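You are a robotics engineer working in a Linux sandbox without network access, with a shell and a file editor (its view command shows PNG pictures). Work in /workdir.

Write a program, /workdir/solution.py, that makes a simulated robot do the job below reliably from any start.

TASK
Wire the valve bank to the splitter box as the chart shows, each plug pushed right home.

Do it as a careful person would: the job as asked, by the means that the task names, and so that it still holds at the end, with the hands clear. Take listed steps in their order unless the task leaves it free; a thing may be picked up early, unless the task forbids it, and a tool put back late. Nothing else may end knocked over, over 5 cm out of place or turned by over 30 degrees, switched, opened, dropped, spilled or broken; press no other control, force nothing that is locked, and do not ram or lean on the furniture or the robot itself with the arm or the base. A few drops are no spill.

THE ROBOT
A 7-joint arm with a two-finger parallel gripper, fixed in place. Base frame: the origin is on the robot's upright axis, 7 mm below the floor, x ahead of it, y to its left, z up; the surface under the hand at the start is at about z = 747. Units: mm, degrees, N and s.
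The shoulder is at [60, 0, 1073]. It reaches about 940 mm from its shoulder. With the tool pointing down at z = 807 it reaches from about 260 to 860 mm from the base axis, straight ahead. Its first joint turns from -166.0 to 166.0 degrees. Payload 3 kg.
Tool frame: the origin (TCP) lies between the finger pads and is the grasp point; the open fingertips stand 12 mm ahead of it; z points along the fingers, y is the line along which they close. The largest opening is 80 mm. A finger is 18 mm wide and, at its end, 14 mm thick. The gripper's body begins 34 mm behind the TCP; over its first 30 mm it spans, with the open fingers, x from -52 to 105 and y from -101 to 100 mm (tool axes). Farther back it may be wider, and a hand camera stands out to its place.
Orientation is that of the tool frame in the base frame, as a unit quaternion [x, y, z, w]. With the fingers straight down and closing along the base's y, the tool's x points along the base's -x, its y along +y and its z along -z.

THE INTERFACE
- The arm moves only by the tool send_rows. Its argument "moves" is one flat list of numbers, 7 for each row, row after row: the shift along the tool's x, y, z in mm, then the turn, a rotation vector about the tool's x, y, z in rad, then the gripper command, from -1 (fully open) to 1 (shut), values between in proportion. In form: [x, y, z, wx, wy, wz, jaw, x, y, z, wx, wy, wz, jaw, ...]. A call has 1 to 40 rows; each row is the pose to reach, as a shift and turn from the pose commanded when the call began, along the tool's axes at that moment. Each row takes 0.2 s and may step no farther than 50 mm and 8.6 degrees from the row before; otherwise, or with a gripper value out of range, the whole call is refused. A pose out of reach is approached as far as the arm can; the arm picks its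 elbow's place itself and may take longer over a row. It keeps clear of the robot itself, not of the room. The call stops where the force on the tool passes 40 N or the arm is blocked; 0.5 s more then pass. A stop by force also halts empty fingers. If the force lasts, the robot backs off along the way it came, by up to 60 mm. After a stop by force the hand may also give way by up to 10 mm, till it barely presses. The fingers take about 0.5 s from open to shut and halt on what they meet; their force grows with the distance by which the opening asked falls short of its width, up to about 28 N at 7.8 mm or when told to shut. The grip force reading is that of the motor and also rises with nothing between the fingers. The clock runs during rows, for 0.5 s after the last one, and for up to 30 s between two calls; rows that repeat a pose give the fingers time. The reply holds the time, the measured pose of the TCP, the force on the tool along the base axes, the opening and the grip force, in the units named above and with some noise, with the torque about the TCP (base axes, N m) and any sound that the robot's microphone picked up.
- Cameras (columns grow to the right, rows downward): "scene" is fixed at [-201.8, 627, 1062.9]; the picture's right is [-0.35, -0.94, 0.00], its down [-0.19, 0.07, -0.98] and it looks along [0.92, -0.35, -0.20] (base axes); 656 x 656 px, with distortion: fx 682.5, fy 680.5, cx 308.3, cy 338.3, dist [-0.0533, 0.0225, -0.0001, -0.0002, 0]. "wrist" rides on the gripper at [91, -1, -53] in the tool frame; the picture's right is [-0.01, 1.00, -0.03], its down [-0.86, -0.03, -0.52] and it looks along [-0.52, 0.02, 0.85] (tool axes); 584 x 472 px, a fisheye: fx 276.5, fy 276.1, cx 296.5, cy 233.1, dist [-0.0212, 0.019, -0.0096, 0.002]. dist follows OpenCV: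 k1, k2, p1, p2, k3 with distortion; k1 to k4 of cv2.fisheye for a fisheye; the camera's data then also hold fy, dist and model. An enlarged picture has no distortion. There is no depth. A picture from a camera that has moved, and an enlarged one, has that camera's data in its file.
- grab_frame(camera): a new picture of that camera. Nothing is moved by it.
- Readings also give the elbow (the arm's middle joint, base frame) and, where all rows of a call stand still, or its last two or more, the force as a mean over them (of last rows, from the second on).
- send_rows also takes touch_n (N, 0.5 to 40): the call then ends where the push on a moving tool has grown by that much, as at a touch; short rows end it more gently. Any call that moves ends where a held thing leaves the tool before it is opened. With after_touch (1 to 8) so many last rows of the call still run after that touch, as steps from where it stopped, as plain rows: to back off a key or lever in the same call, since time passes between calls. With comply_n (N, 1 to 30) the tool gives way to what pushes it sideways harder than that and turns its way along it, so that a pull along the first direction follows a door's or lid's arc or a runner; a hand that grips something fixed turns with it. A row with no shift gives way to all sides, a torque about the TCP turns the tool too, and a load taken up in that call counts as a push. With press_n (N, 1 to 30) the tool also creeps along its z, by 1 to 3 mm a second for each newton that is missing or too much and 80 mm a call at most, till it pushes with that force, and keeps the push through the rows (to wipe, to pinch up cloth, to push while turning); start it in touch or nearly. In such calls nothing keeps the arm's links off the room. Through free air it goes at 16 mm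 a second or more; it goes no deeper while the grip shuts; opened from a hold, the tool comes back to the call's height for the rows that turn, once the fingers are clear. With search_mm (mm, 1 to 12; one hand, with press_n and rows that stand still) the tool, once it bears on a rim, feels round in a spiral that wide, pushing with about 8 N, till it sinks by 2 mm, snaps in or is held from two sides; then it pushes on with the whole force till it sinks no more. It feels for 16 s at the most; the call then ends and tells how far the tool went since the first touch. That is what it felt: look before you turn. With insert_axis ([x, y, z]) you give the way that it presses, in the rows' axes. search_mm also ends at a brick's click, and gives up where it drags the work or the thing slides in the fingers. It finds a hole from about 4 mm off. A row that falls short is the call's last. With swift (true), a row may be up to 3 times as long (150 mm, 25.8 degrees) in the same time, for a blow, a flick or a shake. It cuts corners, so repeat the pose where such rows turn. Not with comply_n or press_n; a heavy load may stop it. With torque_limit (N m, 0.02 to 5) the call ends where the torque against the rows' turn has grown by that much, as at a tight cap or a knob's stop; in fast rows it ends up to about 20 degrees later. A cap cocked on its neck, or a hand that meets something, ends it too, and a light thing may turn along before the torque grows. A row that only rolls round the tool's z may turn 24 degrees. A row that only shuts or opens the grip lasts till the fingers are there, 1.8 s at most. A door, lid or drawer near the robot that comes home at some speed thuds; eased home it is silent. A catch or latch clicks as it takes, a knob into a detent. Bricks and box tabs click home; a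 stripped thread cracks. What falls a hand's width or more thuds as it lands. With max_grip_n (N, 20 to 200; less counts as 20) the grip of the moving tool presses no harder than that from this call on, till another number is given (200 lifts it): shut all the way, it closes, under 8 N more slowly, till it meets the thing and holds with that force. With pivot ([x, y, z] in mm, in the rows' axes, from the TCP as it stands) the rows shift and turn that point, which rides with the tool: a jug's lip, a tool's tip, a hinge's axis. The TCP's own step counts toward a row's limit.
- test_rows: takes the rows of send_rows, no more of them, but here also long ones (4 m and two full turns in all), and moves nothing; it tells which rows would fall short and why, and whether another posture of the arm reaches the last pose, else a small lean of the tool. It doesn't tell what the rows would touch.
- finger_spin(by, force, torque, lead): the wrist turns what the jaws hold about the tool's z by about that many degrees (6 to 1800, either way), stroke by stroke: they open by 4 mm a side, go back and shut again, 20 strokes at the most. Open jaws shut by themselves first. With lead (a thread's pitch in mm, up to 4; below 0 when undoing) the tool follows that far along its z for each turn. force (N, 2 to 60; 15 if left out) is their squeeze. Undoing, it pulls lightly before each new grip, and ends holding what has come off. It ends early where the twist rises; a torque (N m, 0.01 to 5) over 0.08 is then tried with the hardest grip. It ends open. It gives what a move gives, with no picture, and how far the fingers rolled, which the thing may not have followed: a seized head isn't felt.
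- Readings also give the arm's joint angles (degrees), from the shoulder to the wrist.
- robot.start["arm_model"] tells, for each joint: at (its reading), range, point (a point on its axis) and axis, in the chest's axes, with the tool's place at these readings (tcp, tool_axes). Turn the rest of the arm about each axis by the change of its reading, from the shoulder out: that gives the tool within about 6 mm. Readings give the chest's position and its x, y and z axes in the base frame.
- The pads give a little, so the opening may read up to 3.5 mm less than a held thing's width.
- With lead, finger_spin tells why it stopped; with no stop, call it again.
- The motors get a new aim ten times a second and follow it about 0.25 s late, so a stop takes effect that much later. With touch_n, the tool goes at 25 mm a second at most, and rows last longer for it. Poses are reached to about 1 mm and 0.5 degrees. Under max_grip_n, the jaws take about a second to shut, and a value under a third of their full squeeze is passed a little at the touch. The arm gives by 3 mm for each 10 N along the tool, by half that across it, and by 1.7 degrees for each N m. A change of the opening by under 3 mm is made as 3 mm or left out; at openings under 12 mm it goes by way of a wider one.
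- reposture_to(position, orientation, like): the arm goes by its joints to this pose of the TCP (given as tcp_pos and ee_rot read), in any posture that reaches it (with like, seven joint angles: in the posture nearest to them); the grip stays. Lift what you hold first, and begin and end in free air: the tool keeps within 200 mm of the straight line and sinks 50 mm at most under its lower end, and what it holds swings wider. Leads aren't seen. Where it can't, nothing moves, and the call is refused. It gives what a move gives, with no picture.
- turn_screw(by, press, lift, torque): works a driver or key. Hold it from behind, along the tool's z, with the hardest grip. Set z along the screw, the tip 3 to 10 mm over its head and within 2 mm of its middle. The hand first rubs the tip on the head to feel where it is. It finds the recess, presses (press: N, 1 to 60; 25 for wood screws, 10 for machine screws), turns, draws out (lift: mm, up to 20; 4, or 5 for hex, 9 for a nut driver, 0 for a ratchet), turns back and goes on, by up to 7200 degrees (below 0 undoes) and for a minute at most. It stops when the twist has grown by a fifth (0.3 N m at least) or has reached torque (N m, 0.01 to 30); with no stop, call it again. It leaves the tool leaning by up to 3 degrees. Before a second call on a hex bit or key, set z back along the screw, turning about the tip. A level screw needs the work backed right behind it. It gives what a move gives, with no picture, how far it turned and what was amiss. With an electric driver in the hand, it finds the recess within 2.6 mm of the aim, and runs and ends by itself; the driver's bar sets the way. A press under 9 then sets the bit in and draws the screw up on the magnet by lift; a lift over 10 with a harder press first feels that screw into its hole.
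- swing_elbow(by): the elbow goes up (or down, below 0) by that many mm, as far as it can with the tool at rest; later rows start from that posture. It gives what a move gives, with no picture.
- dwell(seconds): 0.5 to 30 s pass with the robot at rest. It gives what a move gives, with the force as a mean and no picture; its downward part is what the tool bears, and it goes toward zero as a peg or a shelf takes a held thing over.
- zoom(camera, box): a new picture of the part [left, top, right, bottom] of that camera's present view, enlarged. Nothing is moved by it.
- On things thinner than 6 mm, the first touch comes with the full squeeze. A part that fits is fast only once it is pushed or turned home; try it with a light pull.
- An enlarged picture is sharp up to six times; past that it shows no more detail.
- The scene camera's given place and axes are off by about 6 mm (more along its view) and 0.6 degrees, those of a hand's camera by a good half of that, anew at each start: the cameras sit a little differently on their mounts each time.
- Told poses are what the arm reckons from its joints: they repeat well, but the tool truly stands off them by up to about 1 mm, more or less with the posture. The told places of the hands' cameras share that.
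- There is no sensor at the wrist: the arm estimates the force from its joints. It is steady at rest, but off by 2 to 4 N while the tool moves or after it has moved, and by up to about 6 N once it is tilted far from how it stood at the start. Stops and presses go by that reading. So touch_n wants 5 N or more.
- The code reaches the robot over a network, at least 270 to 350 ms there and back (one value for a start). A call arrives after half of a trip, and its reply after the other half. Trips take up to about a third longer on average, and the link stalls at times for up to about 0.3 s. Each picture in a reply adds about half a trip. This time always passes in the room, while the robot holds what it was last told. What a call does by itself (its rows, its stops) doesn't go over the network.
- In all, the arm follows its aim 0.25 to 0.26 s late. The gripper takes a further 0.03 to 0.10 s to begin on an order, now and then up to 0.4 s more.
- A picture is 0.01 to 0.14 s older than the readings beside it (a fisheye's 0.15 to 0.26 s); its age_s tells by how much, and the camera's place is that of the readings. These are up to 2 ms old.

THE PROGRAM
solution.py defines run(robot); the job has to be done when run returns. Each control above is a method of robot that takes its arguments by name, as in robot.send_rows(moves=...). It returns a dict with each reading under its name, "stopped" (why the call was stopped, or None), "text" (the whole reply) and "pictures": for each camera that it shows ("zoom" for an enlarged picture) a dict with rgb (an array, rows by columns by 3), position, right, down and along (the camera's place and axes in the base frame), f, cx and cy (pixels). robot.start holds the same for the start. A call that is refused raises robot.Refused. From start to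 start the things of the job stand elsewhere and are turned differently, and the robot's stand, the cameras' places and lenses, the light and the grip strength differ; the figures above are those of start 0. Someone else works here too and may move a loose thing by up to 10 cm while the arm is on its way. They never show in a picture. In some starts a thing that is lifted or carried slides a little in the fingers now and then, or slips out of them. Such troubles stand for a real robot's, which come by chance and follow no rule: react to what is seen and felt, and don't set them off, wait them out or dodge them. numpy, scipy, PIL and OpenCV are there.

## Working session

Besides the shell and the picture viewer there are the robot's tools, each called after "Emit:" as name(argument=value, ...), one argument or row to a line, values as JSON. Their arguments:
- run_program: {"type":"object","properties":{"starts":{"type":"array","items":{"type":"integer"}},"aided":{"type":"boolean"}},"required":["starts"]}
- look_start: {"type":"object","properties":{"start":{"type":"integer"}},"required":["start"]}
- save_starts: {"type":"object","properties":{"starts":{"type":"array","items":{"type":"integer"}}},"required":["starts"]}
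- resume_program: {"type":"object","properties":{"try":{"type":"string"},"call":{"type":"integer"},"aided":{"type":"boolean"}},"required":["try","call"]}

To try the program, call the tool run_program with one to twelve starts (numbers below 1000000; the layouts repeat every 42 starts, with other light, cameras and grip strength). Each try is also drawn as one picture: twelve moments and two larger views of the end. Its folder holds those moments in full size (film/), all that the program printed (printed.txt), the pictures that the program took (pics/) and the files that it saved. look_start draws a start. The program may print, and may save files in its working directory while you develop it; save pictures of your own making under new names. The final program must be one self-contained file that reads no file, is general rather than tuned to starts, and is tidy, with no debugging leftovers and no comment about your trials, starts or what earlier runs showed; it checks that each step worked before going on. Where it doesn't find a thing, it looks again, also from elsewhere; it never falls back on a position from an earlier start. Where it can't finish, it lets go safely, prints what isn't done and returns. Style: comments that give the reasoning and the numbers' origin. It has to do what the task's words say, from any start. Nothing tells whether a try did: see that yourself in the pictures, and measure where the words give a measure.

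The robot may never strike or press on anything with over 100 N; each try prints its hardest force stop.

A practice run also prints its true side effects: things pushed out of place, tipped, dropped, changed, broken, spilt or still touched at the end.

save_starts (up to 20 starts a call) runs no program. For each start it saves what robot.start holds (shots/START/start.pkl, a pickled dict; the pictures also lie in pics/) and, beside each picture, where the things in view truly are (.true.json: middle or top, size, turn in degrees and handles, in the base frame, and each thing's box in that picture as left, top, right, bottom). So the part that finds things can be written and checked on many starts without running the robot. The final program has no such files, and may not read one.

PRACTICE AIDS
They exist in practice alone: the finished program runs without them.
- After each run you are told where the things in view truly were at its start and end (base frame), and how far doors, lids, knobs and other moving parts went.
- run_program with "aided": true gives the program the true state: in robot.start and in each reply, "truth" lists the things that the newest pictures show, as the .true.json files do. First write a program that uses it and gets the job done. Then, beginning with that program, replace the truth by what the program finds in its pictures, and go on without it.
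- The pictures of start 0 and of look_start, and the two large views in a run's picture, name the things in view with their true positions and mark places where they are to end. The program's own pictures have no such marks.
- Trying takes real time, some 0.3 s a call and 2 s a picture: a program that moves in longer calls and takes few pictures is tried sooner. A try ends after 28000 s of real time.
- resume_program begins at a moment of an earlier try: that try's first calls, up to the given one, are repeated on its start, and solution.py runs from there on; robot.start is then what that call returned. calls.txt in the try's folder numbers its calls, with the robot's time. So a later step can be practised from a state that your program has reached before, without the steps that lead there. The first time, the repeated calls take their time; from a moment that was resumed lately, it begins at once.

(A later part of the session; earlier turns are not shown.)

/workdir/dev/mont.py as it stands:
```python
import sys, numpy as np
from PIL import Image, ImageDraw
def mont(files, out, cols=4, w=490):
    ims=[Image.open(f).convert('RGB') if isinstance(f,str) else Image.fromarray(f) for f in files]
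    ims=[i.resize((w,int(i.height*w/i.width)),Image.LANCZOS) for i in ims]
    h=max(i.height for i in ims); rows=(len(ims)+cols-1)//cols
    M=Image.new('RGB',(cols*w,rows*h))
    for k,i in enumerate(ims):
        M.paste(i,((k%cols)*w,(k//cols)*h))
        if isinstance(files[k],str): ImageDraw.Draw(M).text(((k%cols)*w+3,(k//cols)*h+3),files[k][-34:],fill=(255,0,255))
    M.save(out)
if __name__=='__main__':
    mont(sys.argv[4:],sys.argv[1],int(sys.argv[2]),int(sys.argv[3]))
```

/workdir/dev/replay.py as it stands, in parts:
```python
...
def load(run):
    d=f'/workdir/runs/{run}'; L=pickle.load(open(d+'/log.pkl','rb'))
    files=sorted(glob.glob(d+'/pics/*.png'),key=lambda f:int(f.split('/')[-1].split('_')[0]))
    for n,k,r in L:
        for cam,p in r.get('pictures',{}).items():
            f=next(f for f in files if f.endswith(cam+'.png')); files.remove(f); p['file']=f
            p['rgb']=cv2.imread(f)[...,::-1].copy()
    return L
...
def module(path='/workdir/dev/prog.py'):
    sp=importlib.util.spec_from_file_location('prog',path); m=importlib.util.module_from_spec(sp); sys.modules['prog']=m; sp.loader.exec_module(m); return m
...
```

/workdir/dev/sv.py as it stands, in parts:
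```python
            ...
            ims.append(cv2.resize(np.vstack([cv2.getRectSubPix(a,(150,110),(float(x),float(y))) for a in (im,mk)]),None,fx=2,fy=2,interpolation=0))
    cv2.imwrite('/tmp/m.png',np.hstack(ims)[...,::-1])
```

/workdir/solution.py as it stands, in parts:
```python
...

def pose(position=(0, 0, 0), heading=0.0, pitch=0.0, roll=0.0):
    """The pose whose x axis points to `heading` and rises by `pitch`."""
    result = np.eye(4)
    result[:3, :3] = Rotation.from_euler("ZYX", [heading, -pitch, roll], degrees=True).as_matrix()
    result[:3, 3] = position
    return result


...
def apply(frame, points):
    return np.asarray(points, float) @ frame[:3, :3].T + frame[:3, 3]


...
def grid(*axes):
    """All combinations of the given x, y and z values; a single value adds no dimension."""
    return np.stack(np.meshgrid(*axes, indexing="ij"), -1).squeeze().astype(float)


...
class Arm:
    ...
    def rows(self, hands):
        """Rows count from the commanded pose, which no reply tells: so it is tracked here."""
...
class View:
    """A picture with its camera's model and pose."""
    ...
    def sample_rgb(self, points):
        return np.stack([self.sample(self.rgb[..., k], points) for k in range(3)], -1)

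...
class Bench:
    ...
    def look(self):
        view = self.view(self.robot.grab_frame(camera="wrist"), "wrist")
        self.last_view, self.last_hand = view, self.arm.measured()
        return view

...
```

Emit:
run_program(
  starts=[1050,1094,1137,1183,1226,1269,1313,1360,1404,1449,1497,1546],
)

```text
start 1050: the program ran to its end; ended at 828 s after 425 calls; force stops 0; side effects: none; picture: runs/031_start1050/film.png
truly, at the start (base frame, mm): yellow lead middle [588.0, 360.0, 760.0]; yellow plug middle [404.0, 583.0, 763.0], turned 37.0 degrees; yellow plug middle [801.0, 189.0, 763.0], turned -94.0 degrees; red lead middle [572.0, 373.0, 760.0]; red plug middle [368.0, 570.0, 763.0], turned 67.0 degrees; red plug middle [767.0, 162.0, 762.0], turned -133.0 degrees; green lead middle [576.0, 336.0, 761.0]; green plug middle [407.0, 515.0, 763.0], turned 98.0 degrees; green plug middle [755.0, 131.0, 762.0], turned -114.0 degrees; blue lead middle [540.0, 332.0, 758.0]; blue plug middle [335.0, 517.0, 762.0], turned 63.0 degrees; blue plug middle [721.0, 111.0, 762.0], turned -136.0 degrees
truly, at the end (base frame, mm): yellow lead middle [563.0, 272.0, 774.0]; yellow plug middle [532.0, 485.0, 804.0], turned -46.0 degrees; yellow plug middle [776.0, 235.0, 805.0], turned -46.0 degrees; red lead middle [544.0, 372.0, 774.0]; red plug middle [448.0, 570.0, 805.0], turned -46.0 degrees; red plug middle [680.0, 333.0, 805.0], turned -44.0 degrees; green lead middle [537.0, 269.0, 772.0]; green plug middle [573.0, 442.0, 805.0], turned -46.0 degrees; green plug middle [712.0, 301.0, 804.0], turned -46.0 degrees; blue lead middle [538.0, 344.0, 773.0]; blue plug middle [490.0, 527.0, 805.0], turned -46.0 degrees; blue plug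 middle [744.0, 268.0, 805.0], turned -46.0 degrees; valve bank middle [553.0, 547.0, 792.0], turned -46.0 degrees; wiring board middle [630.0, 412.0, 751.0], turned -46.0 degrees; wiring chart middle [823.0, 601.0, 871.0], turned -46.0 degrees; splitter box middle [770.0, 326.0, 791.0], turned -46.0 degrees
The yellow plug for port 3 needs another push.
All eight plugs are home.

start 1094: the program ran to its end; ended at 892 s after 439 calls; force stops 0; side effects: none; picture: runs/031_start1094/film.png
truly, at the start (base frame, mm): yellow lead middle [607.0, 392.0, 752.0]; yellow plug middle [390.0, 586.0, 756.0], turned 56.0 degrees; yellow plug middle [813.0, 193.0, 756.0], turned -127.0 degrees; red lead middle [536.0, 404.0, 752.0]; red plug middle [330.0, 583.0, 756.0], turned 66.0 degrees; red plug middle [744.0, 224.0, 756.0], turned -141.0 degrees; green lead middle [546.0, 344.0, 752.0]; green plug middle [334.0, 535.0, 756.0], turned 70.0 degrees; green plug middle [769.0, 160.0, 756.0], turned -112.0 degrees; blue lead middle [523.0, 321.0, 751.0]; blue plug middle [315.0, 517.0, 756.0], turned 42.0 degrees; blue plug middle [746.0, 143.0, 756.0], turned -131.0 degrees; wiring board middle [624.0, 433.0, 745.0], turned -40.0 degrees; valve bank middle [534.0, 559.0, 786.0], turned -40.0 degrees; splitter box middle [771.0, 360.0, 785.0], turned -40.0 degrees
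truly, at the end (base frame, mm): yellow lead middle [558.0, 317.0, 766.0]; yellow plug middle [521.0, 496.0, 799.0], turned -40.0 degrees; yellow plug middle [788.0, 272.0, 799.0], turned -40.0 degrees; red lead middle [518.0, 380.0, 767.0]; red plug middle [428.0, 574.0, 799.0], turned -40.0 degrees; red plug middle [683.0, 361.0, 799.0], turned -39.0 degrees; green lead middle [542.0, 350.0, 769.0]; green plug middle [567.0, 458.0, 799.0], turned -39.0 degrees; green plug middle [718.0, 331.0, 799.0], turned -39.0 degrees; blue lead middle [525.0, 335.0, 766.0]; blue plug middle [475.0, 535.0, 799.0], turned -40.0 degrees; blue plug middle [753.0, 302.0, 799.0], turned -41.0 degrees; valve bank middle [536.0, 562.0, 786.0], turned -40.0 degrees; wiring board middle [625.0, 434.0, 745.0], turned -40.0 degrees; wiring chart middle [799.0, 641.0, 878.0], turned -40.0 degrees; splitter box middle [774.0, 362.0, 785.0], turned -40.0 degrees
The yellow plug for port 3 needs another push.
All eight plugs are home.

start 1137: the program ran to its end; ended at 692 s after 358 calls; force stops 0; side effects: none; picture: runs/031_start1137/film.png
truly, at the start (base frame, mm): yellow lead middle [665.0, 264.0, 750.0]; yellow plug middle [468.0, 482.0, 754.0], turned 42.0 degrees; yellow plug middle [862.0, 45.0, 754.0], turned -138.0 degrees; red lead middle [617.0, 267.0, 750.0]; red plug middle [419.0, 485.0, 754.0], turned 42.0 degrees; red plug middle [814.0, 48.0, 754.0], turned -138.0 degrees; green lead middle [611.0, 222.0, 750.0]; green plug middle [421.0, 433.0, 754.0], turned 44.0 degrees; green plug middle [792.0, 11.0, 754.0], turned -139.0 degrees; blue lead middle [591.0, 225.0, 751.0]; blue plug middle [386.0, 413.0, 754.0], turned 57.0 degrees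; blue plug middle [767.0, -1.0, 754.0], turned -138.0 degrees
truly, at the end (base frame, mm): yellow lead middle [619.0, 196.0, 765.0]; yellow plug middle [593.0, 380.0, 796.0], turned -48.0 degrees; yellow plug middle [827.0, 122.0, 796.0], turned -48.0 degrees; red lead middle [595.0, 268.0, 768.0]; red plug middle [513.0, 469.0, 796.0], turned -77.0 degrees; red plug middle [735.0, 223.0, 796.0], turned -47.0 degrees; green lead middle [628.0, 210.0, 769.0]; green plug middle [632.0, 337.0, 796.0], turned -49.0 degrees; green plug middle [766.0, 189.0, 796.0], turned -12.0 degrees; blue lead middle [603.0, 230.0, 765.0]; blue plug middle [553.0, 425.0, 796.0], turned -49.0 degrees; blue plug middle [796.0, 155.0, 796.0], turned -47.0 degrees; valve bank middle [617.0, 442.0, 783.0], turned -48.0 degrees; wiring board middle [687.0, 304.0, 743.0], turned -48.0 degrees; wiring chart middle [906.0, 479.0, 874.0], turned -49.0 degrees; splitter box middle [825.0, 212.0, 782.0], turned -48.0 degrees
All eight plugs are home.

start 1183: the program ran to its end; ended at 728 s after 393 calls; force stops 0; side effects: none; picture: runs/031_start1183/film.png
truly, at the start (base frame, mm): yellow lead middle [565.0, 462.0, 758.0]; yellow plug middle [344.0, 654.0, 762.0], turned 49.0 degrees; yellow plug middle [786.0, 270.0, 762.0], turned -131.0 degrees; red lead middle [508.0, 461.0, 758.0]; red plug middle [295.0, 652.0, 762.0], turned 53.0 degrees; red plug middle [723.0, 283.0, 762.0], turned -102.0 degrees; green lead middle [516.0, 427.0, 758.0]; green plug middle [300.0, 602.0, 762.0], turned 64.0 degrees; green plug middle [730.0, 264.0, 762.0], turned -94.0 degrees; blue lead middle [492.0, 414.0, 758.0]; blue plug middle [269.0, 586.0, 762.0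], turned 56.0 degrees; blue plug middle [697.0, 212.0, 762.0], turned -131.0 degrees
truly, at the end (base frame, mm): yellow lead middle [516.0, 391.0, 773.0]; yellow plug middle [481.0, 574.0, 801.0], turned -41.0 degrees; yellow plug middle [743.0, 346.0, 802.0], turned -41.0 degrees; red lead middle [495.0, 463.0, 773.0]; red plug middle [397.0, 647.0, 802.0], turned -41.0 degrees; red plug middle [646.0, 430.0, 802.0], turned -40.0 degrees; green lead middle [523.0, 448.0, 775.0]; green plug middle [522.0, 537.0, 802.0], turned -43.0 degrees; green plug middle [678.0, 402.0, 801.0], turned 139.0 degrees; blue lead middle [484.0, 415.0, 771.0]; blue plug middle [438.0, 611.0, 802.0], turned -42.0 degrees; blue plug middle [710.0, 374.0, 802.0], turned -42.0 degrees; valve bank middle [496.0, 634.0, 790.0], turned -41.0 degrees; wiring board middle [583.0, 505.0, 751.0], turned -41.0 degrees; wiring chart middle [798.0, 693.0, 881.0], turned -42.0 degrees; splitter box middle [730.0, 430.0, 789.0], turned -41.0 degrees
The green plug for port B needs another push.
The yellow plug for port 3 needs another push.
All eight plugs are home.

start 1226: the program ran to its end; ended at 670 s after 362 calls; force stops 0; side effects: none; picture: runs/031_start1226/film.png
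truly, at the start (base frame, mm): yellow lead middle [633.0, 335.0, 757.0]; yellow plug middle [437.0, 555.0, 762.0], turned 42.0 degrees; yellow plug middle [829.0, 114.0, 762.0], turned -138.0 degrees; red lead middle [580.0, 360.0, 760.0]; red plug middle [383.0, 554.0, 762.0], turned 43.0 degrees; red plug middle [743.0, 153.0, 763.0], turned -109.0 degrees; green lead middle [587.0, 283.0, 757.0]; green plug middle [405.0, 479.0, 762.0], turned 17.0 degrees; green plug middle [771.0, 84.0, 762.0], turned -105.0 degrees; blue lead middle [536.0, 289.0, 757.0]; blue plug middle [341.0, 509.0, 762.0], turned 42.0 degrees; blue plug middle [732.0, 69.0, 762.0], turned -138.0 degrees
truly, at the end (base frame, mm): yellow lead middle [625.0, 304.0, 774.0]; yellow plug middle [560.0, 451.0, 805.0], turned -50.0 degrees; yellow plug middle [793.0, 190.0, 805.0], turned 63.0 degrees; red lead middle [547.0, 350.0, 775.0]; red plug middle [480.0, 542.0, 805.0], turned 148.0 degrees; red plug middle [701.0, 294.0, 805.0], turned -47.0 degrees; green lead middle [604.0, 288.0, 778.0]; green plug middle [601.0, 406.0, 805.0], turned -49.0 degrees; green plug middle [732.0, 259.0, 805.0], turned -44.0 degrees; blue lead middle [549.0, 280.0, 772.0]; blue plug middle [521.0, 496.0, 805.0], turned -48.0 degrees; blue plug middle [762.0, 225.0, 805.0], turned -48.0 degrees; valve bank middle [586.0, 514.0, 792.0], turned -48.0 degrees; wiring board middle [655.0, 375.0, 750.0], turned -48.0 degrees; wiring chart middle [879.0, 540.0, 872.0], turned -49.0 degrees; splitter box middle [792.0, 282.0, 791.0], turned -48.0 degrees
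All eight plugs are home.

start 1269: the program ran to its end; ended at 1008 s after 473 calls; force stops 0; side effects: none; picture: runs/031_start1269/film.png
truly, at the start (base frame, mm): yellow lead middle [616.0, 452.0, 745.0]; yellow plug middle [402.0, 656.0, 750.0], turned 46.0 degrees; yellow plug middle [831.0, 247.0, 750.0], turned -134.0 degrees; red lead middle [568.0, 451.0, 745.0]; red plug middle [353.0, 655.0, 750.0], turned 46.0 degrees; red plug middle [782.0, 247.0, 750.0], turned -134.0 degrees; green lead middle [582.0, 404.0, 745.0]; green plug middle [364.0, 600.0, 750.0], turned 48.0 degrees; green plug middle [788.0, 194.0, 750.0], turned -133.0 degrees; blue lead middle [543.0, 428.0, 747.0]; blue plug middle [310.0, 603.0, 750.0], turned 46.0 degrees; blue plug middle [725.0, 210.0, 750.0], turned -157.0 degrees
truly, at the end (base frame, mm): yellow lead middle [588.0, 380.0, 762.0]; yellow plug middle [534.0, 558.0, 795.0], turned -43.0 degrees; yellow plug middle [789.0, 315.0, 796.0], turned -43.0 degrees; red lead middle [537.0, 435.0, 766.0]; red plug middle [441.0, 646.0, 796.0], turned -44.0 degrees; red plug middle [682.0, 417.0, 796.0], turned -43.0 degrees; green lead middle [580.0, 381.0, 765.0]; green plug middle [580.0, 514.0, 796.0], turned -45.0 degrees; green plug middle [718.0, 383.0, 795.0], turned -42.0 degrees; blue lead middle [546.0, 393.0, 765.0]; blue plug middle [488.0, 602.0, 795.0], turned -44.0 degrees; blue plug middle [754.0, 349.0, 796.0], turned -43.0 degrees; valve bank middle [555.0, 626.0, 782.0], turned -44.0 degrees; wiring board middle [636.0, 494.0, 738.0], turned -44.0 degrees; wiring chart middle [834.0, 700.0, 875.0], turned -44.0 degrees; splitter box middle [780.0, 412.0, 781.0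], turned -44.0 degrees
Setback: the fingers met something on the way down
The green plug for port B needs another push.
All eight plugs are home.

start 1313: the program ran to its end; ended at 794 s after 400 calls; force stops 0; side effects: none; picture: runs/031_start1313/film.png
truly, at the start (base frame, mm): yellow lead middle [588.0, -206.0, 761.0]; yellow plug middle [602.0, 75.0, 764.0], turned -1.0 degrees; yellow plug middle [599.0, -476.0, 764.0], turned -156.0 degrees; red lead middle [567.0, -197.0, 759.0]; red plug middle [575.0, 84.0, 764.0], turned -15.0 degrees; red plug middle [562.0, -482.0, 764.0], turned 178.0 degrees; green lead middle [538.0, -212.0, 759.0]; green plug middle [534.0, 71.0, 764.0], turned 2.0 degrees; green plug middle [533.0, -495.0, 764.0], turned 171.0 degrees; blue lead middle [517.0, -203.0, 761.0]; blue plug middle [509.0, 70.0, 764.0], turned 21.0 degrees; blue plug middle [494.0, -486.0, 764.0], turned 179.0 degrees; valve bank middle [682.0, -57.0, 795.0], turned -91.0 degrees; wiring board middle [641.0, -207.0, 752.0], turned -91.0 degrees; splitter box middle [678.0, -367.0, 794.0], turned -91.0 degrees
truly, at the end (base frame, mm): yellow lead middle [577.0, -261.0, 777.0]; yellow plug middle [621.0, -88.0, 809.0], turned -90.0 degrees; yellow plug middle [617.0, -440.0, 809.0], turned -161.0 degrees; red lead middle [559.0, -179.0, 776.0]; red plug middle [623.0, 38.0, 809.0], turned 146.0 degrees; red plug middle [618.0, -295.0, 809.0], turned -89.0 degrees; green lead middle [557.0, -233.0, 779.0]; green plug middle [621.0, -151.0, 809.0], turned -91.0 degrees; green plug middle [618.0, -342.0, 809.0], turned -90.0 degrees; blue lead middle [525.0, -194.0, 772.0]; blue plug middle [622.0, -25.0,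 809.0], turned -91.0 degrees; blue plug middle [618.0, -391.0, 809.0], turned -91.0 degrees; valve bank middle [685.0, -57.0, 795.0], turned -91.0 degrees; wiring board middle [643.0, -207.0, 752.0], turned -91.0 degrees; wiring chart middle [921.0, -208.0, 889.0], turned -92.0 degrees; splitter box middle [681.0, -367.0, 794.0], turned -91.0 degrees
All eight plugs are home.

start 1360: the program ran to its end; ended at 774 s after 423 calls; force stops 0; side effects: none; picture: runs/031_start1360/film.png
truly, at the start (base frame, mm): yellow lead middle [572.0, 385.0, 758.0]; yellow plug middle [345.0, 565.0, 762.0], turned 49.0 degrees; yellow plug middle [794.0, 201.0, 762.0], turned -117.0 degrees; red lead middle [539.0, 364.0, 759.0]; red plug middle [331.0, 520.0, 762.0], turned 53.0 degrees; red plug middle [740.0, 179.0, 762.0], turned -124.0 degrees; green lead middle [526.0, 331.0, 759.0]; green plug middle [300.0, 489.0, 762.0], turned 46.0 degrees; green plug middle [734.0, 144.0, 762.0], turned -117.0 degrees; blue lead middle [490.0, 320.0, 757.0]; blue plug middle [266.0, 489.0, 762.0], turned 37.0 degrees; blue plug middle [699.0, 125.0, 762.0], turned -134.0 degrees
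truly, at the end (base frame, mm): yellow lead middle [559.0, 345.0, 773.0]; yellow plug middle [481.0, 486.0, 801.0], turned -43.0 degrees; yellow plug middle [744.0, 259.0, 801.0], turned 139.0 degrees; red lead middle [507.0, 378.0, 773.0]; red plug middle [398.0, 558.0, 801.0], turned -41.0 degrees; red plug middle [648.0, 342.0, 801.0], turned -39.0 degrees; green lead middle [518.0, 314.0, 778.0]; green plug middle [523.0, 450.0, 801.0], turned -42.0 degrees; green plug middle [680.0, 315.0, 801.0], turned 139.0 degrees; blue lead middle [504.0, 334.0, 777.0]; blue plug middle [439.0, 522.0, 801.0], turned -41.0 degrees; blue plug middle [712.0, 287.0, 801.0], turned -39.0 degrees; splitter box middle [731.0, 343.0, 788.0], turned -41.0 degrees; wiring board middle [584.0, 417.0, 751.0], turned -41.0 degrees; wiring chart middle [805.0, 601.0, 873.0], turned -40.0 degrees; valve bank middle [497.0, 546.0, 789.0], turned -41.0 degrees
The green plug for port B needs another push.
The yellow plug for port D needs another push.
All eight plugs are home.

start 1404: the program ran to its end; ended at 657 s after 362 calls; force stops 0; side effects: none; picture: runs/031_start1404/film.png
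truly, at the start (base frame, mm): yellow lead middle [737.0, -83.0, 746.0]; yellow plug middle [708.0, 210.0, 751.0], turned 6.0 degrees; yellow plug middle [766.0, -377.0, 751.0], turned -174.0 degrees; red lead middle [698.0, -65.0, 746.0]; red plug middle [669.0, 224.0, 751.0], turned 17.0 degrees; red plug middle [680.0, -351.0, 751.0], turned 162.0 degrees; green lead middle [661.0, -106.0, 747.0]; green plug middle [645.0, 150.0, 751.0], turned -44.0 degrees; green plug middle [699.0, -388.0, 751.0], turned -174.0 degrees; blue lead middle [641.0, -52.0, 746.0]; blue plug middle [603.0, 230.0, 751.0], turned 6.0 degrees; blue plug middle [642.0, -327.0, 751.0], turned -167.0 degrees
truly, at the end (base frame, mm): yellow lead middle [676.0, -102.0, 763.0]; yellow plug middle [747.0, 54.0, 793.0], turned -85.0 degrees; yellow plug middle [783.0, -295.0, 794.0], turned -84.0 degrees; red lead middle [676.0, -51.0, 765.0]; red plug middle [735.0, 173.0, 794.0], turned -84.0 degrees; red plug middle [768.0, -157.0, 794.0], turned -83.0 degrees; green lead middle [665.0, -117.0, 764.0]; green plug middle [753.0, -6.0, 793.0], turned -85.0 degrees; green plug middle [773.0, -203.0, 794.0], turned -84.0 degrees; blue lead middle [655.0, -59.0, 761.0]; blue plug middle [741.0, 113.0, 793.0], turned -85.0 degrees; blue plug middle [778.0, -249.0, 793.0], turned -84.0 degrees; valve bank middle [804.0, 89.0, 781.0], turned -84.0 degrees; wiring board middle [779.0, -64.0, 739.0], turned -84.0 degrees; wiring chart middle [1048.0, -37.0, 861.0], turned -84.0 degrees; splitter box middle [835.0, -220.0, 780.0], turned -84.0 degrees
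The yellow plug for port 3 needs another push.
All eight plugs are home.

start 1449: the program ran to its end; ended at 591 s after 320 calls; force stops 0; side effects: none; picture: runs/031_start1449/film.png
truly, at the start (base frame, mm): yellow lead middle [184.0, 613.0, 752.0]; yellow plug middle [-111.0, 627.0, 757.0], turned 87.0 degrees; yellow plug middle [478.0, 599.0, 757.0], turned -93.0 degrees; red lead middle [147.0, 582.0, 752.0]; red plug middle [-148.0, 594.0, 757.0], turned 87.0 degrees; red plug middle [442.0, 567.0, 757.0], turned -93.0 degrees; green lead middle [173.0, 545.0, 752.0]; green plug middle [-111.0, 559.0, 757.0], turned 94.0 degrees; green plug middle [453.0, 518.0, 757.0], turned -112.0 degrees; blue lead middle [149.0, 512.0, 752.0]; blue plug middle [-146.0, 526.0, 757.0], turned 87.0 degrees; blue plug middle [444.0, 499.0, 757.0], turned -93.0 degrees; splitter box middle [332.0, 687.0, 786.0], turned -3.0 degrees; wiring board middle [170.0, 656.0, 745.0], turned -3.0 degrees
truly, at the end (base frame, mm): yellow lead middle [194.0, 518.0, 768.0]; yellow plug middle [51.0, 642.0, 800.0], turned -3.0 degrees; yellow plug middle [400.0, 626.0, 800.0], turned -3.0 degrees; red lead middle [133.0, 559.0, 770.0]; red plug middle [-72.0, 647.0, 800.0], turned -78.0 degrees; red plug middle [260.0, 632.0, 800.0], turned -2.0 degrees; green lead middle [176.0, 534.0, 772.0]; green plug middle [112.0, 639.0, 800.0], turned -2.0 degrees; green plug middle [306.0, 630.0, 800.0], turned -99.0 degrees; blue lead middle [165.0, 514.0, 766.0]; blue plug middle [-11.0, 645.0, 800.0], turned -2.0 degrees; blue plug middle [353.0, 628.0, 800.0], turned -2.0 degrees; valve bank middle [23.0, 704.0, 787.0], turned -3.0 degrees; wiring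 board middle [171.0, 657.0, 745.0], turned -3.0 degrees; wiring chart middle [183.0, 934.0, 868.0], turned -3.0 degrees; splitter box middle [333.0, 690.0, 786.0], turned -3.0 degrees
All eight plugs are home.

start 1497: the program ran to its end; ended at 686 s after 350 calls; force stops 0; side effects: none; picture: runs/031_start1497/film.png
truly, at the start (base frame, mm): yellow lead middle [223.0, 587.0, 742.0]; yellow plug middle [-73.0, 591.0, 747.0], turned 89.0 degrees; yellow plug middle [518.0, 582.0, 747.0], turned -91.0 degrees; red lead middle [187.0, 553.0, 742.0]; red plug middle [-108.0, 558.0, 747.0], turned 89.0 degrees; red plug middle [482.0, 549.0, 747.0], turned -91.0 degrees; green lead middle [231.0, 530.0, 742.0]; green plug middle [-61.0, 524.0, 747.0], turned 82.0 degrees; green plug middle [524.0, 515.0, 747.0], turned -99.0 degrees; blue lead middle [191.0, 485.0, 742.0]; blue plug middle [-104.0, 490.0, 747.0], turned 89.0 degrees; blue plug middle [486.0, 481.0, 747.0], turned -91.0 degrees; splitter box middle [369.0, 666.0, 776.0], turned -1.0 degrees; wiring board middle [208.0, 629.0, 735.0], turned -1.0 degrees
truly, at the end (base frame, mm): yellow lead middle [243.0, 497.0, 763.0]; yellow plug middle [89.0, 611.0, 790.0], turned -1.0 degrees; yellow plug middle [440.0, 606.0, 791.0], turned 0.0 degrees; red lead middle [167.0, 523.0, 762.0]; red plug middle [-35.0, 613.0, 791.0], turned -100.0 degrees; red plug middle [297.0, 608.0, 791.0], turned 0.0 degrees; green lead middle [238.0, 519.0, 762.0]; green plug middle [151.0, 610.0, 791.0], turned -2.0 degrees; green plug middle [345.0, 607.0, 791.0], turned 15.0 degrees; blue lead middle [191.0, 499.0, 760.0]; blue plug middle [27.0, 612.0, 790.0], turned -1.0 degrees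; blue plug middle [392.0, 607.0, 790.0], turned -1.0 degrees; valve bank middle [59.0, 673.0, 777.0], turned -1.0 degrees; wiring board middle [208.0, 631.0, 735.0], turned -1.0 degrees; wiring chart middle [212.0, 914.0, 859.0], turned -2.0 degrees; splitter box middle [369.0, 669.0, 776.0], turned -1.0 degrees
All eight plugs are home.

start 1546: the program ran to its end; ended at 790 s after 399 calls; force stops 0; side effects: none; picture: runs/031_start1546/film.png
truly, at the start (base frame, mm): yellow lead middle [608.0, 329.0, 747.0]; yellow plug middle [414.0, 550.0, 751.0], turned 41.0 degrees; yellow plug middle [802.0, 108.0, 751.0], turned -139.0 degrees; red lead middle [575.0, 332.0, 748.0]; red plug middle [385.0, 544.0, 751.0], turned 50.0 degrees; red plug middle [754.0, 112.0, 751.0], turned -138.0 degrees; green lead middle [557.0, 285.0, 747.0]; green plug middle [366.0, 501.0, 751.0], turned 41.0 degrees; green plug middle [744.0, 76.0, 751.0], turned -161.0 degrees; blue lead middle [511.0, 284.0, 747.0]; blue plug middle [317.0, 505.0, 751.0], turned 41.0 degrees; blue plug middle [706.0, 63.0, 751.0], turned -139.0 degrees
truly, at the end (base frame, mm): yellow lead middle [590.0, 299.0, 762.0]; yellow plug middle [537.0, 448.0, 793.0], turned -49.0 degrees; yellow plug middle [768.0, 186.0, 793.0], turned 131.0 degrees; red lead middle [538.0, 334.0, 764.0]; red plug middle [460.0, 536.0, 793.0], turned 136.0 degrees; red plug middle [678.0, 287.0, 793.0], turned -48.0 degrees; green lead middle [556.0, 296.0, 769.0]; green plug middle [576.0, 403.0, 793.0], turned -50.0 degrees; green plug middle [708.0, 253.0, 793.0], turned -48.0 degrees; blue lead middle [536.0, 265.0, 760.0]; blue plug middle [499.0, 492.0, 793.0], turned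 -48.0 degrees; blue plug middle [738.0, 220.0, 793.0], turned -49.0 degrees; valve bank middle [562.0, 508.0, 780.0], turned -49.0 degrees; wiring board middle [631.0, 369.0, 740.0], turned -49.0 degrees; wiring chart middle [834.0, 547.0, 874.0], turned -49.0 degrees; splitter box middle [767.0, 275.0, 779.0], turned -49.0 degrees
All eight plugs are home.
```

```bash
cd /workdir/dev; cmp ../solution.py final_031.py && cmp ../solution.py ../runs/031_start1050/solution.py && echo "solution.py is the tested file"
cat > t15.py <<'E'
from replay import *
import json
D={1050:[(553,547,792),(770,326,791),(448,570),(490,527),(532,485),(573,442),(680,333),(712,301),(744,268),(776,235)],
1094:[(536,562,786),(774,362,785),(428,574),(475,535),(521,496),(567,458),(683,361),(718,331),(753,302),(788,272)],
1137:[(617,442,783),(825,212,782),(513,469),(553,425),(593,380),(632,337),(735,223),(766,189),(796,155),(827,122)],
1183:[(496,634,790),(730,430,789),(397,647),(438,611),(481,574),(522,537),(646,430),(678,402),(710,374),(743,346)],
1226:[(586,514,792),(792,282,791),(480,542),(521,496),(560,451),(601,406),(701,294),(732,259),(762,225),(793,190)],
1269:[(555,626,782),(780,412,781),(441,646),(488,602),(534,558),(580,514),(682,417),(718,383),(754,349),(789,315)],
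1313:[(685,-57,795),(681,-367,794),(623,38),(622,-25),(621,-88),(621,-151),(618,-295),(618,-342),(618,-391),(617,-440)],
1360:[(497,546,789),(731,343,788),(398,558),(439,522),(481,486),(523,450),(648,342),(680,315),(712,287),(744,259)],
1404:[(804,89,781),(835,-220,780),(735,173),(741,113),(747,54),(753,-6),(768,-157),(773,-203),(778,-249),(783,-295)],
1449:[(23,704,787),(333,690,786),(-72,647),(-11,645),(51,642),(112,639),(260,632),(306,630),(353,628),(400,626)],
1497:[(59,673,777),(369,669,776),(-35,613),(27,612),(89,611),(151,610),(297,608),(345,607),(392,607),(440,606)],
1546:[(562,508,780),(767,275,779),(460,536),(499,492),(537,448),(576,403),(678,287),(708,253),(738,220),(768,186)]}
m=module(); rows=[]; num=lambda f:int(f.split('/')[-1].split('_')[0])
for s,w in D.items():
    v=np.array([p[:2] for p in w],float); x=v[1]-v[0]; x/=np.linalg.norm(x); y=np.array([-x[1],x[0]]); k=np.linalg.norm(v[5]-v[2])/180; d=v[2:]-np.repeat(v[:2],4,0)
    print(s,np.round(d@x/np.repeat([60,46],4)/k+2.5,1),'gap',np.round(-(d@y)-60.1*k,1))
    files=sorted(glob.glob(f'../runs/031_start{s}/pics/*_wrist.json'),key=num)[::-1]; row=[]
    for b in (0,1):
        F=m.pose(w[b],np.degrees(np.arctan2(x[1],x[0])))
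        for f in files[:30]:
            p=json.load(open(f)); q=m.apply(np.linalg.inv(F),p['position'])
            if abs(q[0])<30 and -205<q[1]<-105 and 125<q[2]<152: break
        else: print('  no view',s,b)
        p['rgb']=cv2.imread(f[:-4]+'png')[...,::-1]
        im=m.View(p).sample_rgb(m.apply(F,m.grid(np.arange(-120,120,.66),np.arange(15,-100,-.66),[14]))).transpose(1,0,2).astype(np.uint8).copy()
        cv2.putText(im,str(s),(3,168),0,.5,(255,0,255),2); row.append(im)
    im=cv2.imread(sorted(glob.glob(f'../runs/031_start{s}/pics/*zoom*.png'),key=num)[1])[::-1,::-1,::-1]; h=im.shape[0]
    row.append(cv2.resize(im[int(.33*h):int(.8*h),int(.17*h):int(.83*h)],(240,row[0].shape[0]),interpolation=cv2.INTER_AREA)); rows.append(np.hstack(row))
cv2.imwrite('/tmp/m.png',np.vstack([np.hstack(rows[i:i+2]) for i in range(0,12,2)])[...,::-1])
C=[l.split() for l in open('../runs/031_start1269/calls.txt') if l[0].isdigit()]; G=[int(c[0]) for c in C if c[3]=='grab_frame']; Fs=sorted(glob.glob('../runs/031_start1269/pics/*_wrist.png'),key=num)[1:]
I=[i for i in range(len(G)-1) if G[i]>25 and 5<=G[i+1]-G[i]<=6]; print([(G[i],G[i+1]) for i in I]); mont([cv2.imread(Fs[i])[...,::-1] for i in I],'/tmp/n.png',len(I),450)
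E
python3 t15.py
```

```text
solution.py is the tested file
1050 [1. 2. 3. 4. 1. 2. 3. 4.] gap [-0.9 -0.8 -1.3 -0.4 -0.4 -0.8 -0.5 -0.3]
1094 [1. 2. 3. 4. 1. 2. 3. 4.] gap [-0.2 -0.5 -0.3 -0.8 -1.1 -0.7 -1.  -0.6]
1137 [1. 2. 3. 4. 1. 2. 3. 4.] gap [-0.3 -0.5  0.  -0.   0.  -0.2  0.4 -0.5]
1183 [1. 2. 3. 4. 1. 2. 3. 4.] gap [-0.3 -0.1 -0.5  0.4 -0.4 -0.3 -0.2 -0.8]
1226 [1. 2. 3. 4. 1. 2. 3. 4.] gap [-0.1 -0.2  0.5 -0.3 -0.7 -0.6 -0.5 -0.4]
1269 [1. 2. 3. 4. 1. 2. 3. 4.] gap [ 0.1 -0.4 -0.3 -0.1 -0.1 -0.3 -0.4  0.1]
1313 [1. 2. 3. 4. 1. 2. 3. 4.] gap [ 0.1  0.3  0.5 -0.3  0.8  0.2 -0.4 -0.1]
1360 [1. 2. 3. 4. 1. 2. 3. 4.] gap [ 0.7  1.   0.7  0.3 -0.  -0.6 -0.4 -0.2]
1404 [1. 2. 3. 4. 1. 2. 3. 4.] gap [ 0.2  0.2  0.1  0.2  0.3 -0.1 -0.5 -0.8]
1449 [1. 2. 3. 4. 1. 2. 3. 4.] gap [-0.3 -1.  -0.8 -0.6 -0.3 -0.3 -0.5 -0.6]
1497 [1. 2. 3. 4. 1. 2. 3. 4.] gap [-0.9 -0.7 -0.5 -0.3 -0.2  0.2 -0.4 -0. ]
1546 [1. 2. 3. 4. 1. 2. 3. 4.] gap [-0.8 -1.1 -0.5 -0.1 -0.  -0.1 -0.8 -0.9]
[(158, 164)]
```

View /tmp/m.png

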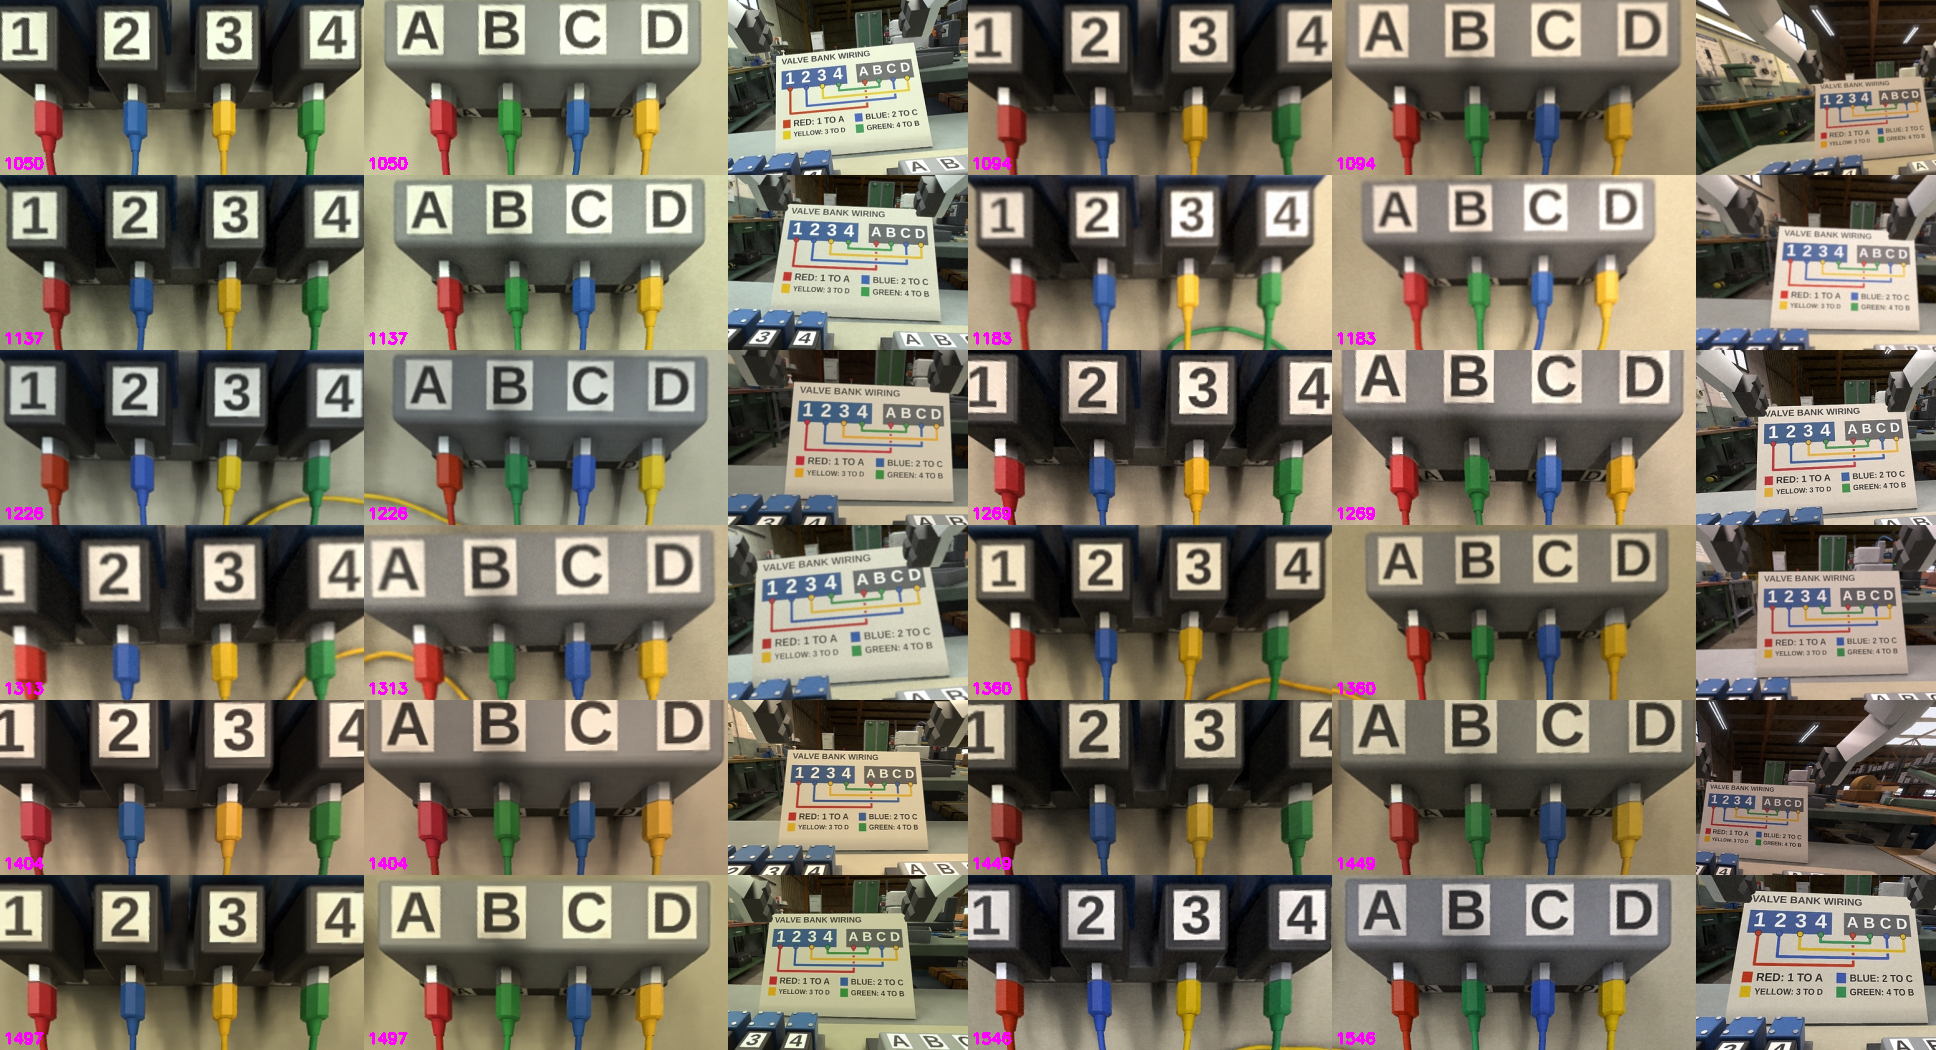

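View /tmp/n.png

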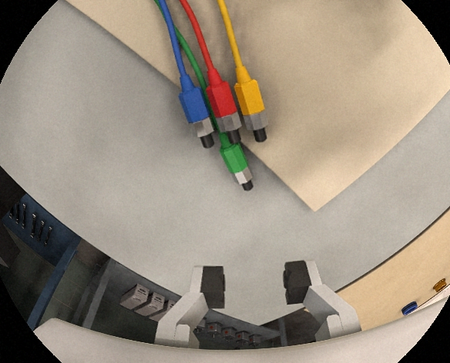

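```bash
cd /workdir && cmp solution.py dev/final_031.py && echo "identical to tested build" && python3 -c "import ast,sys; ast.parse(open('solution.py').read()); print('parses')" && wc -l solution.py && grep -nE "open\(|imread|np\.load|pickle|imwrite|truth|DEV" solution.py | head
```

```text
identical to tested build
parses
1447 solution.py
```

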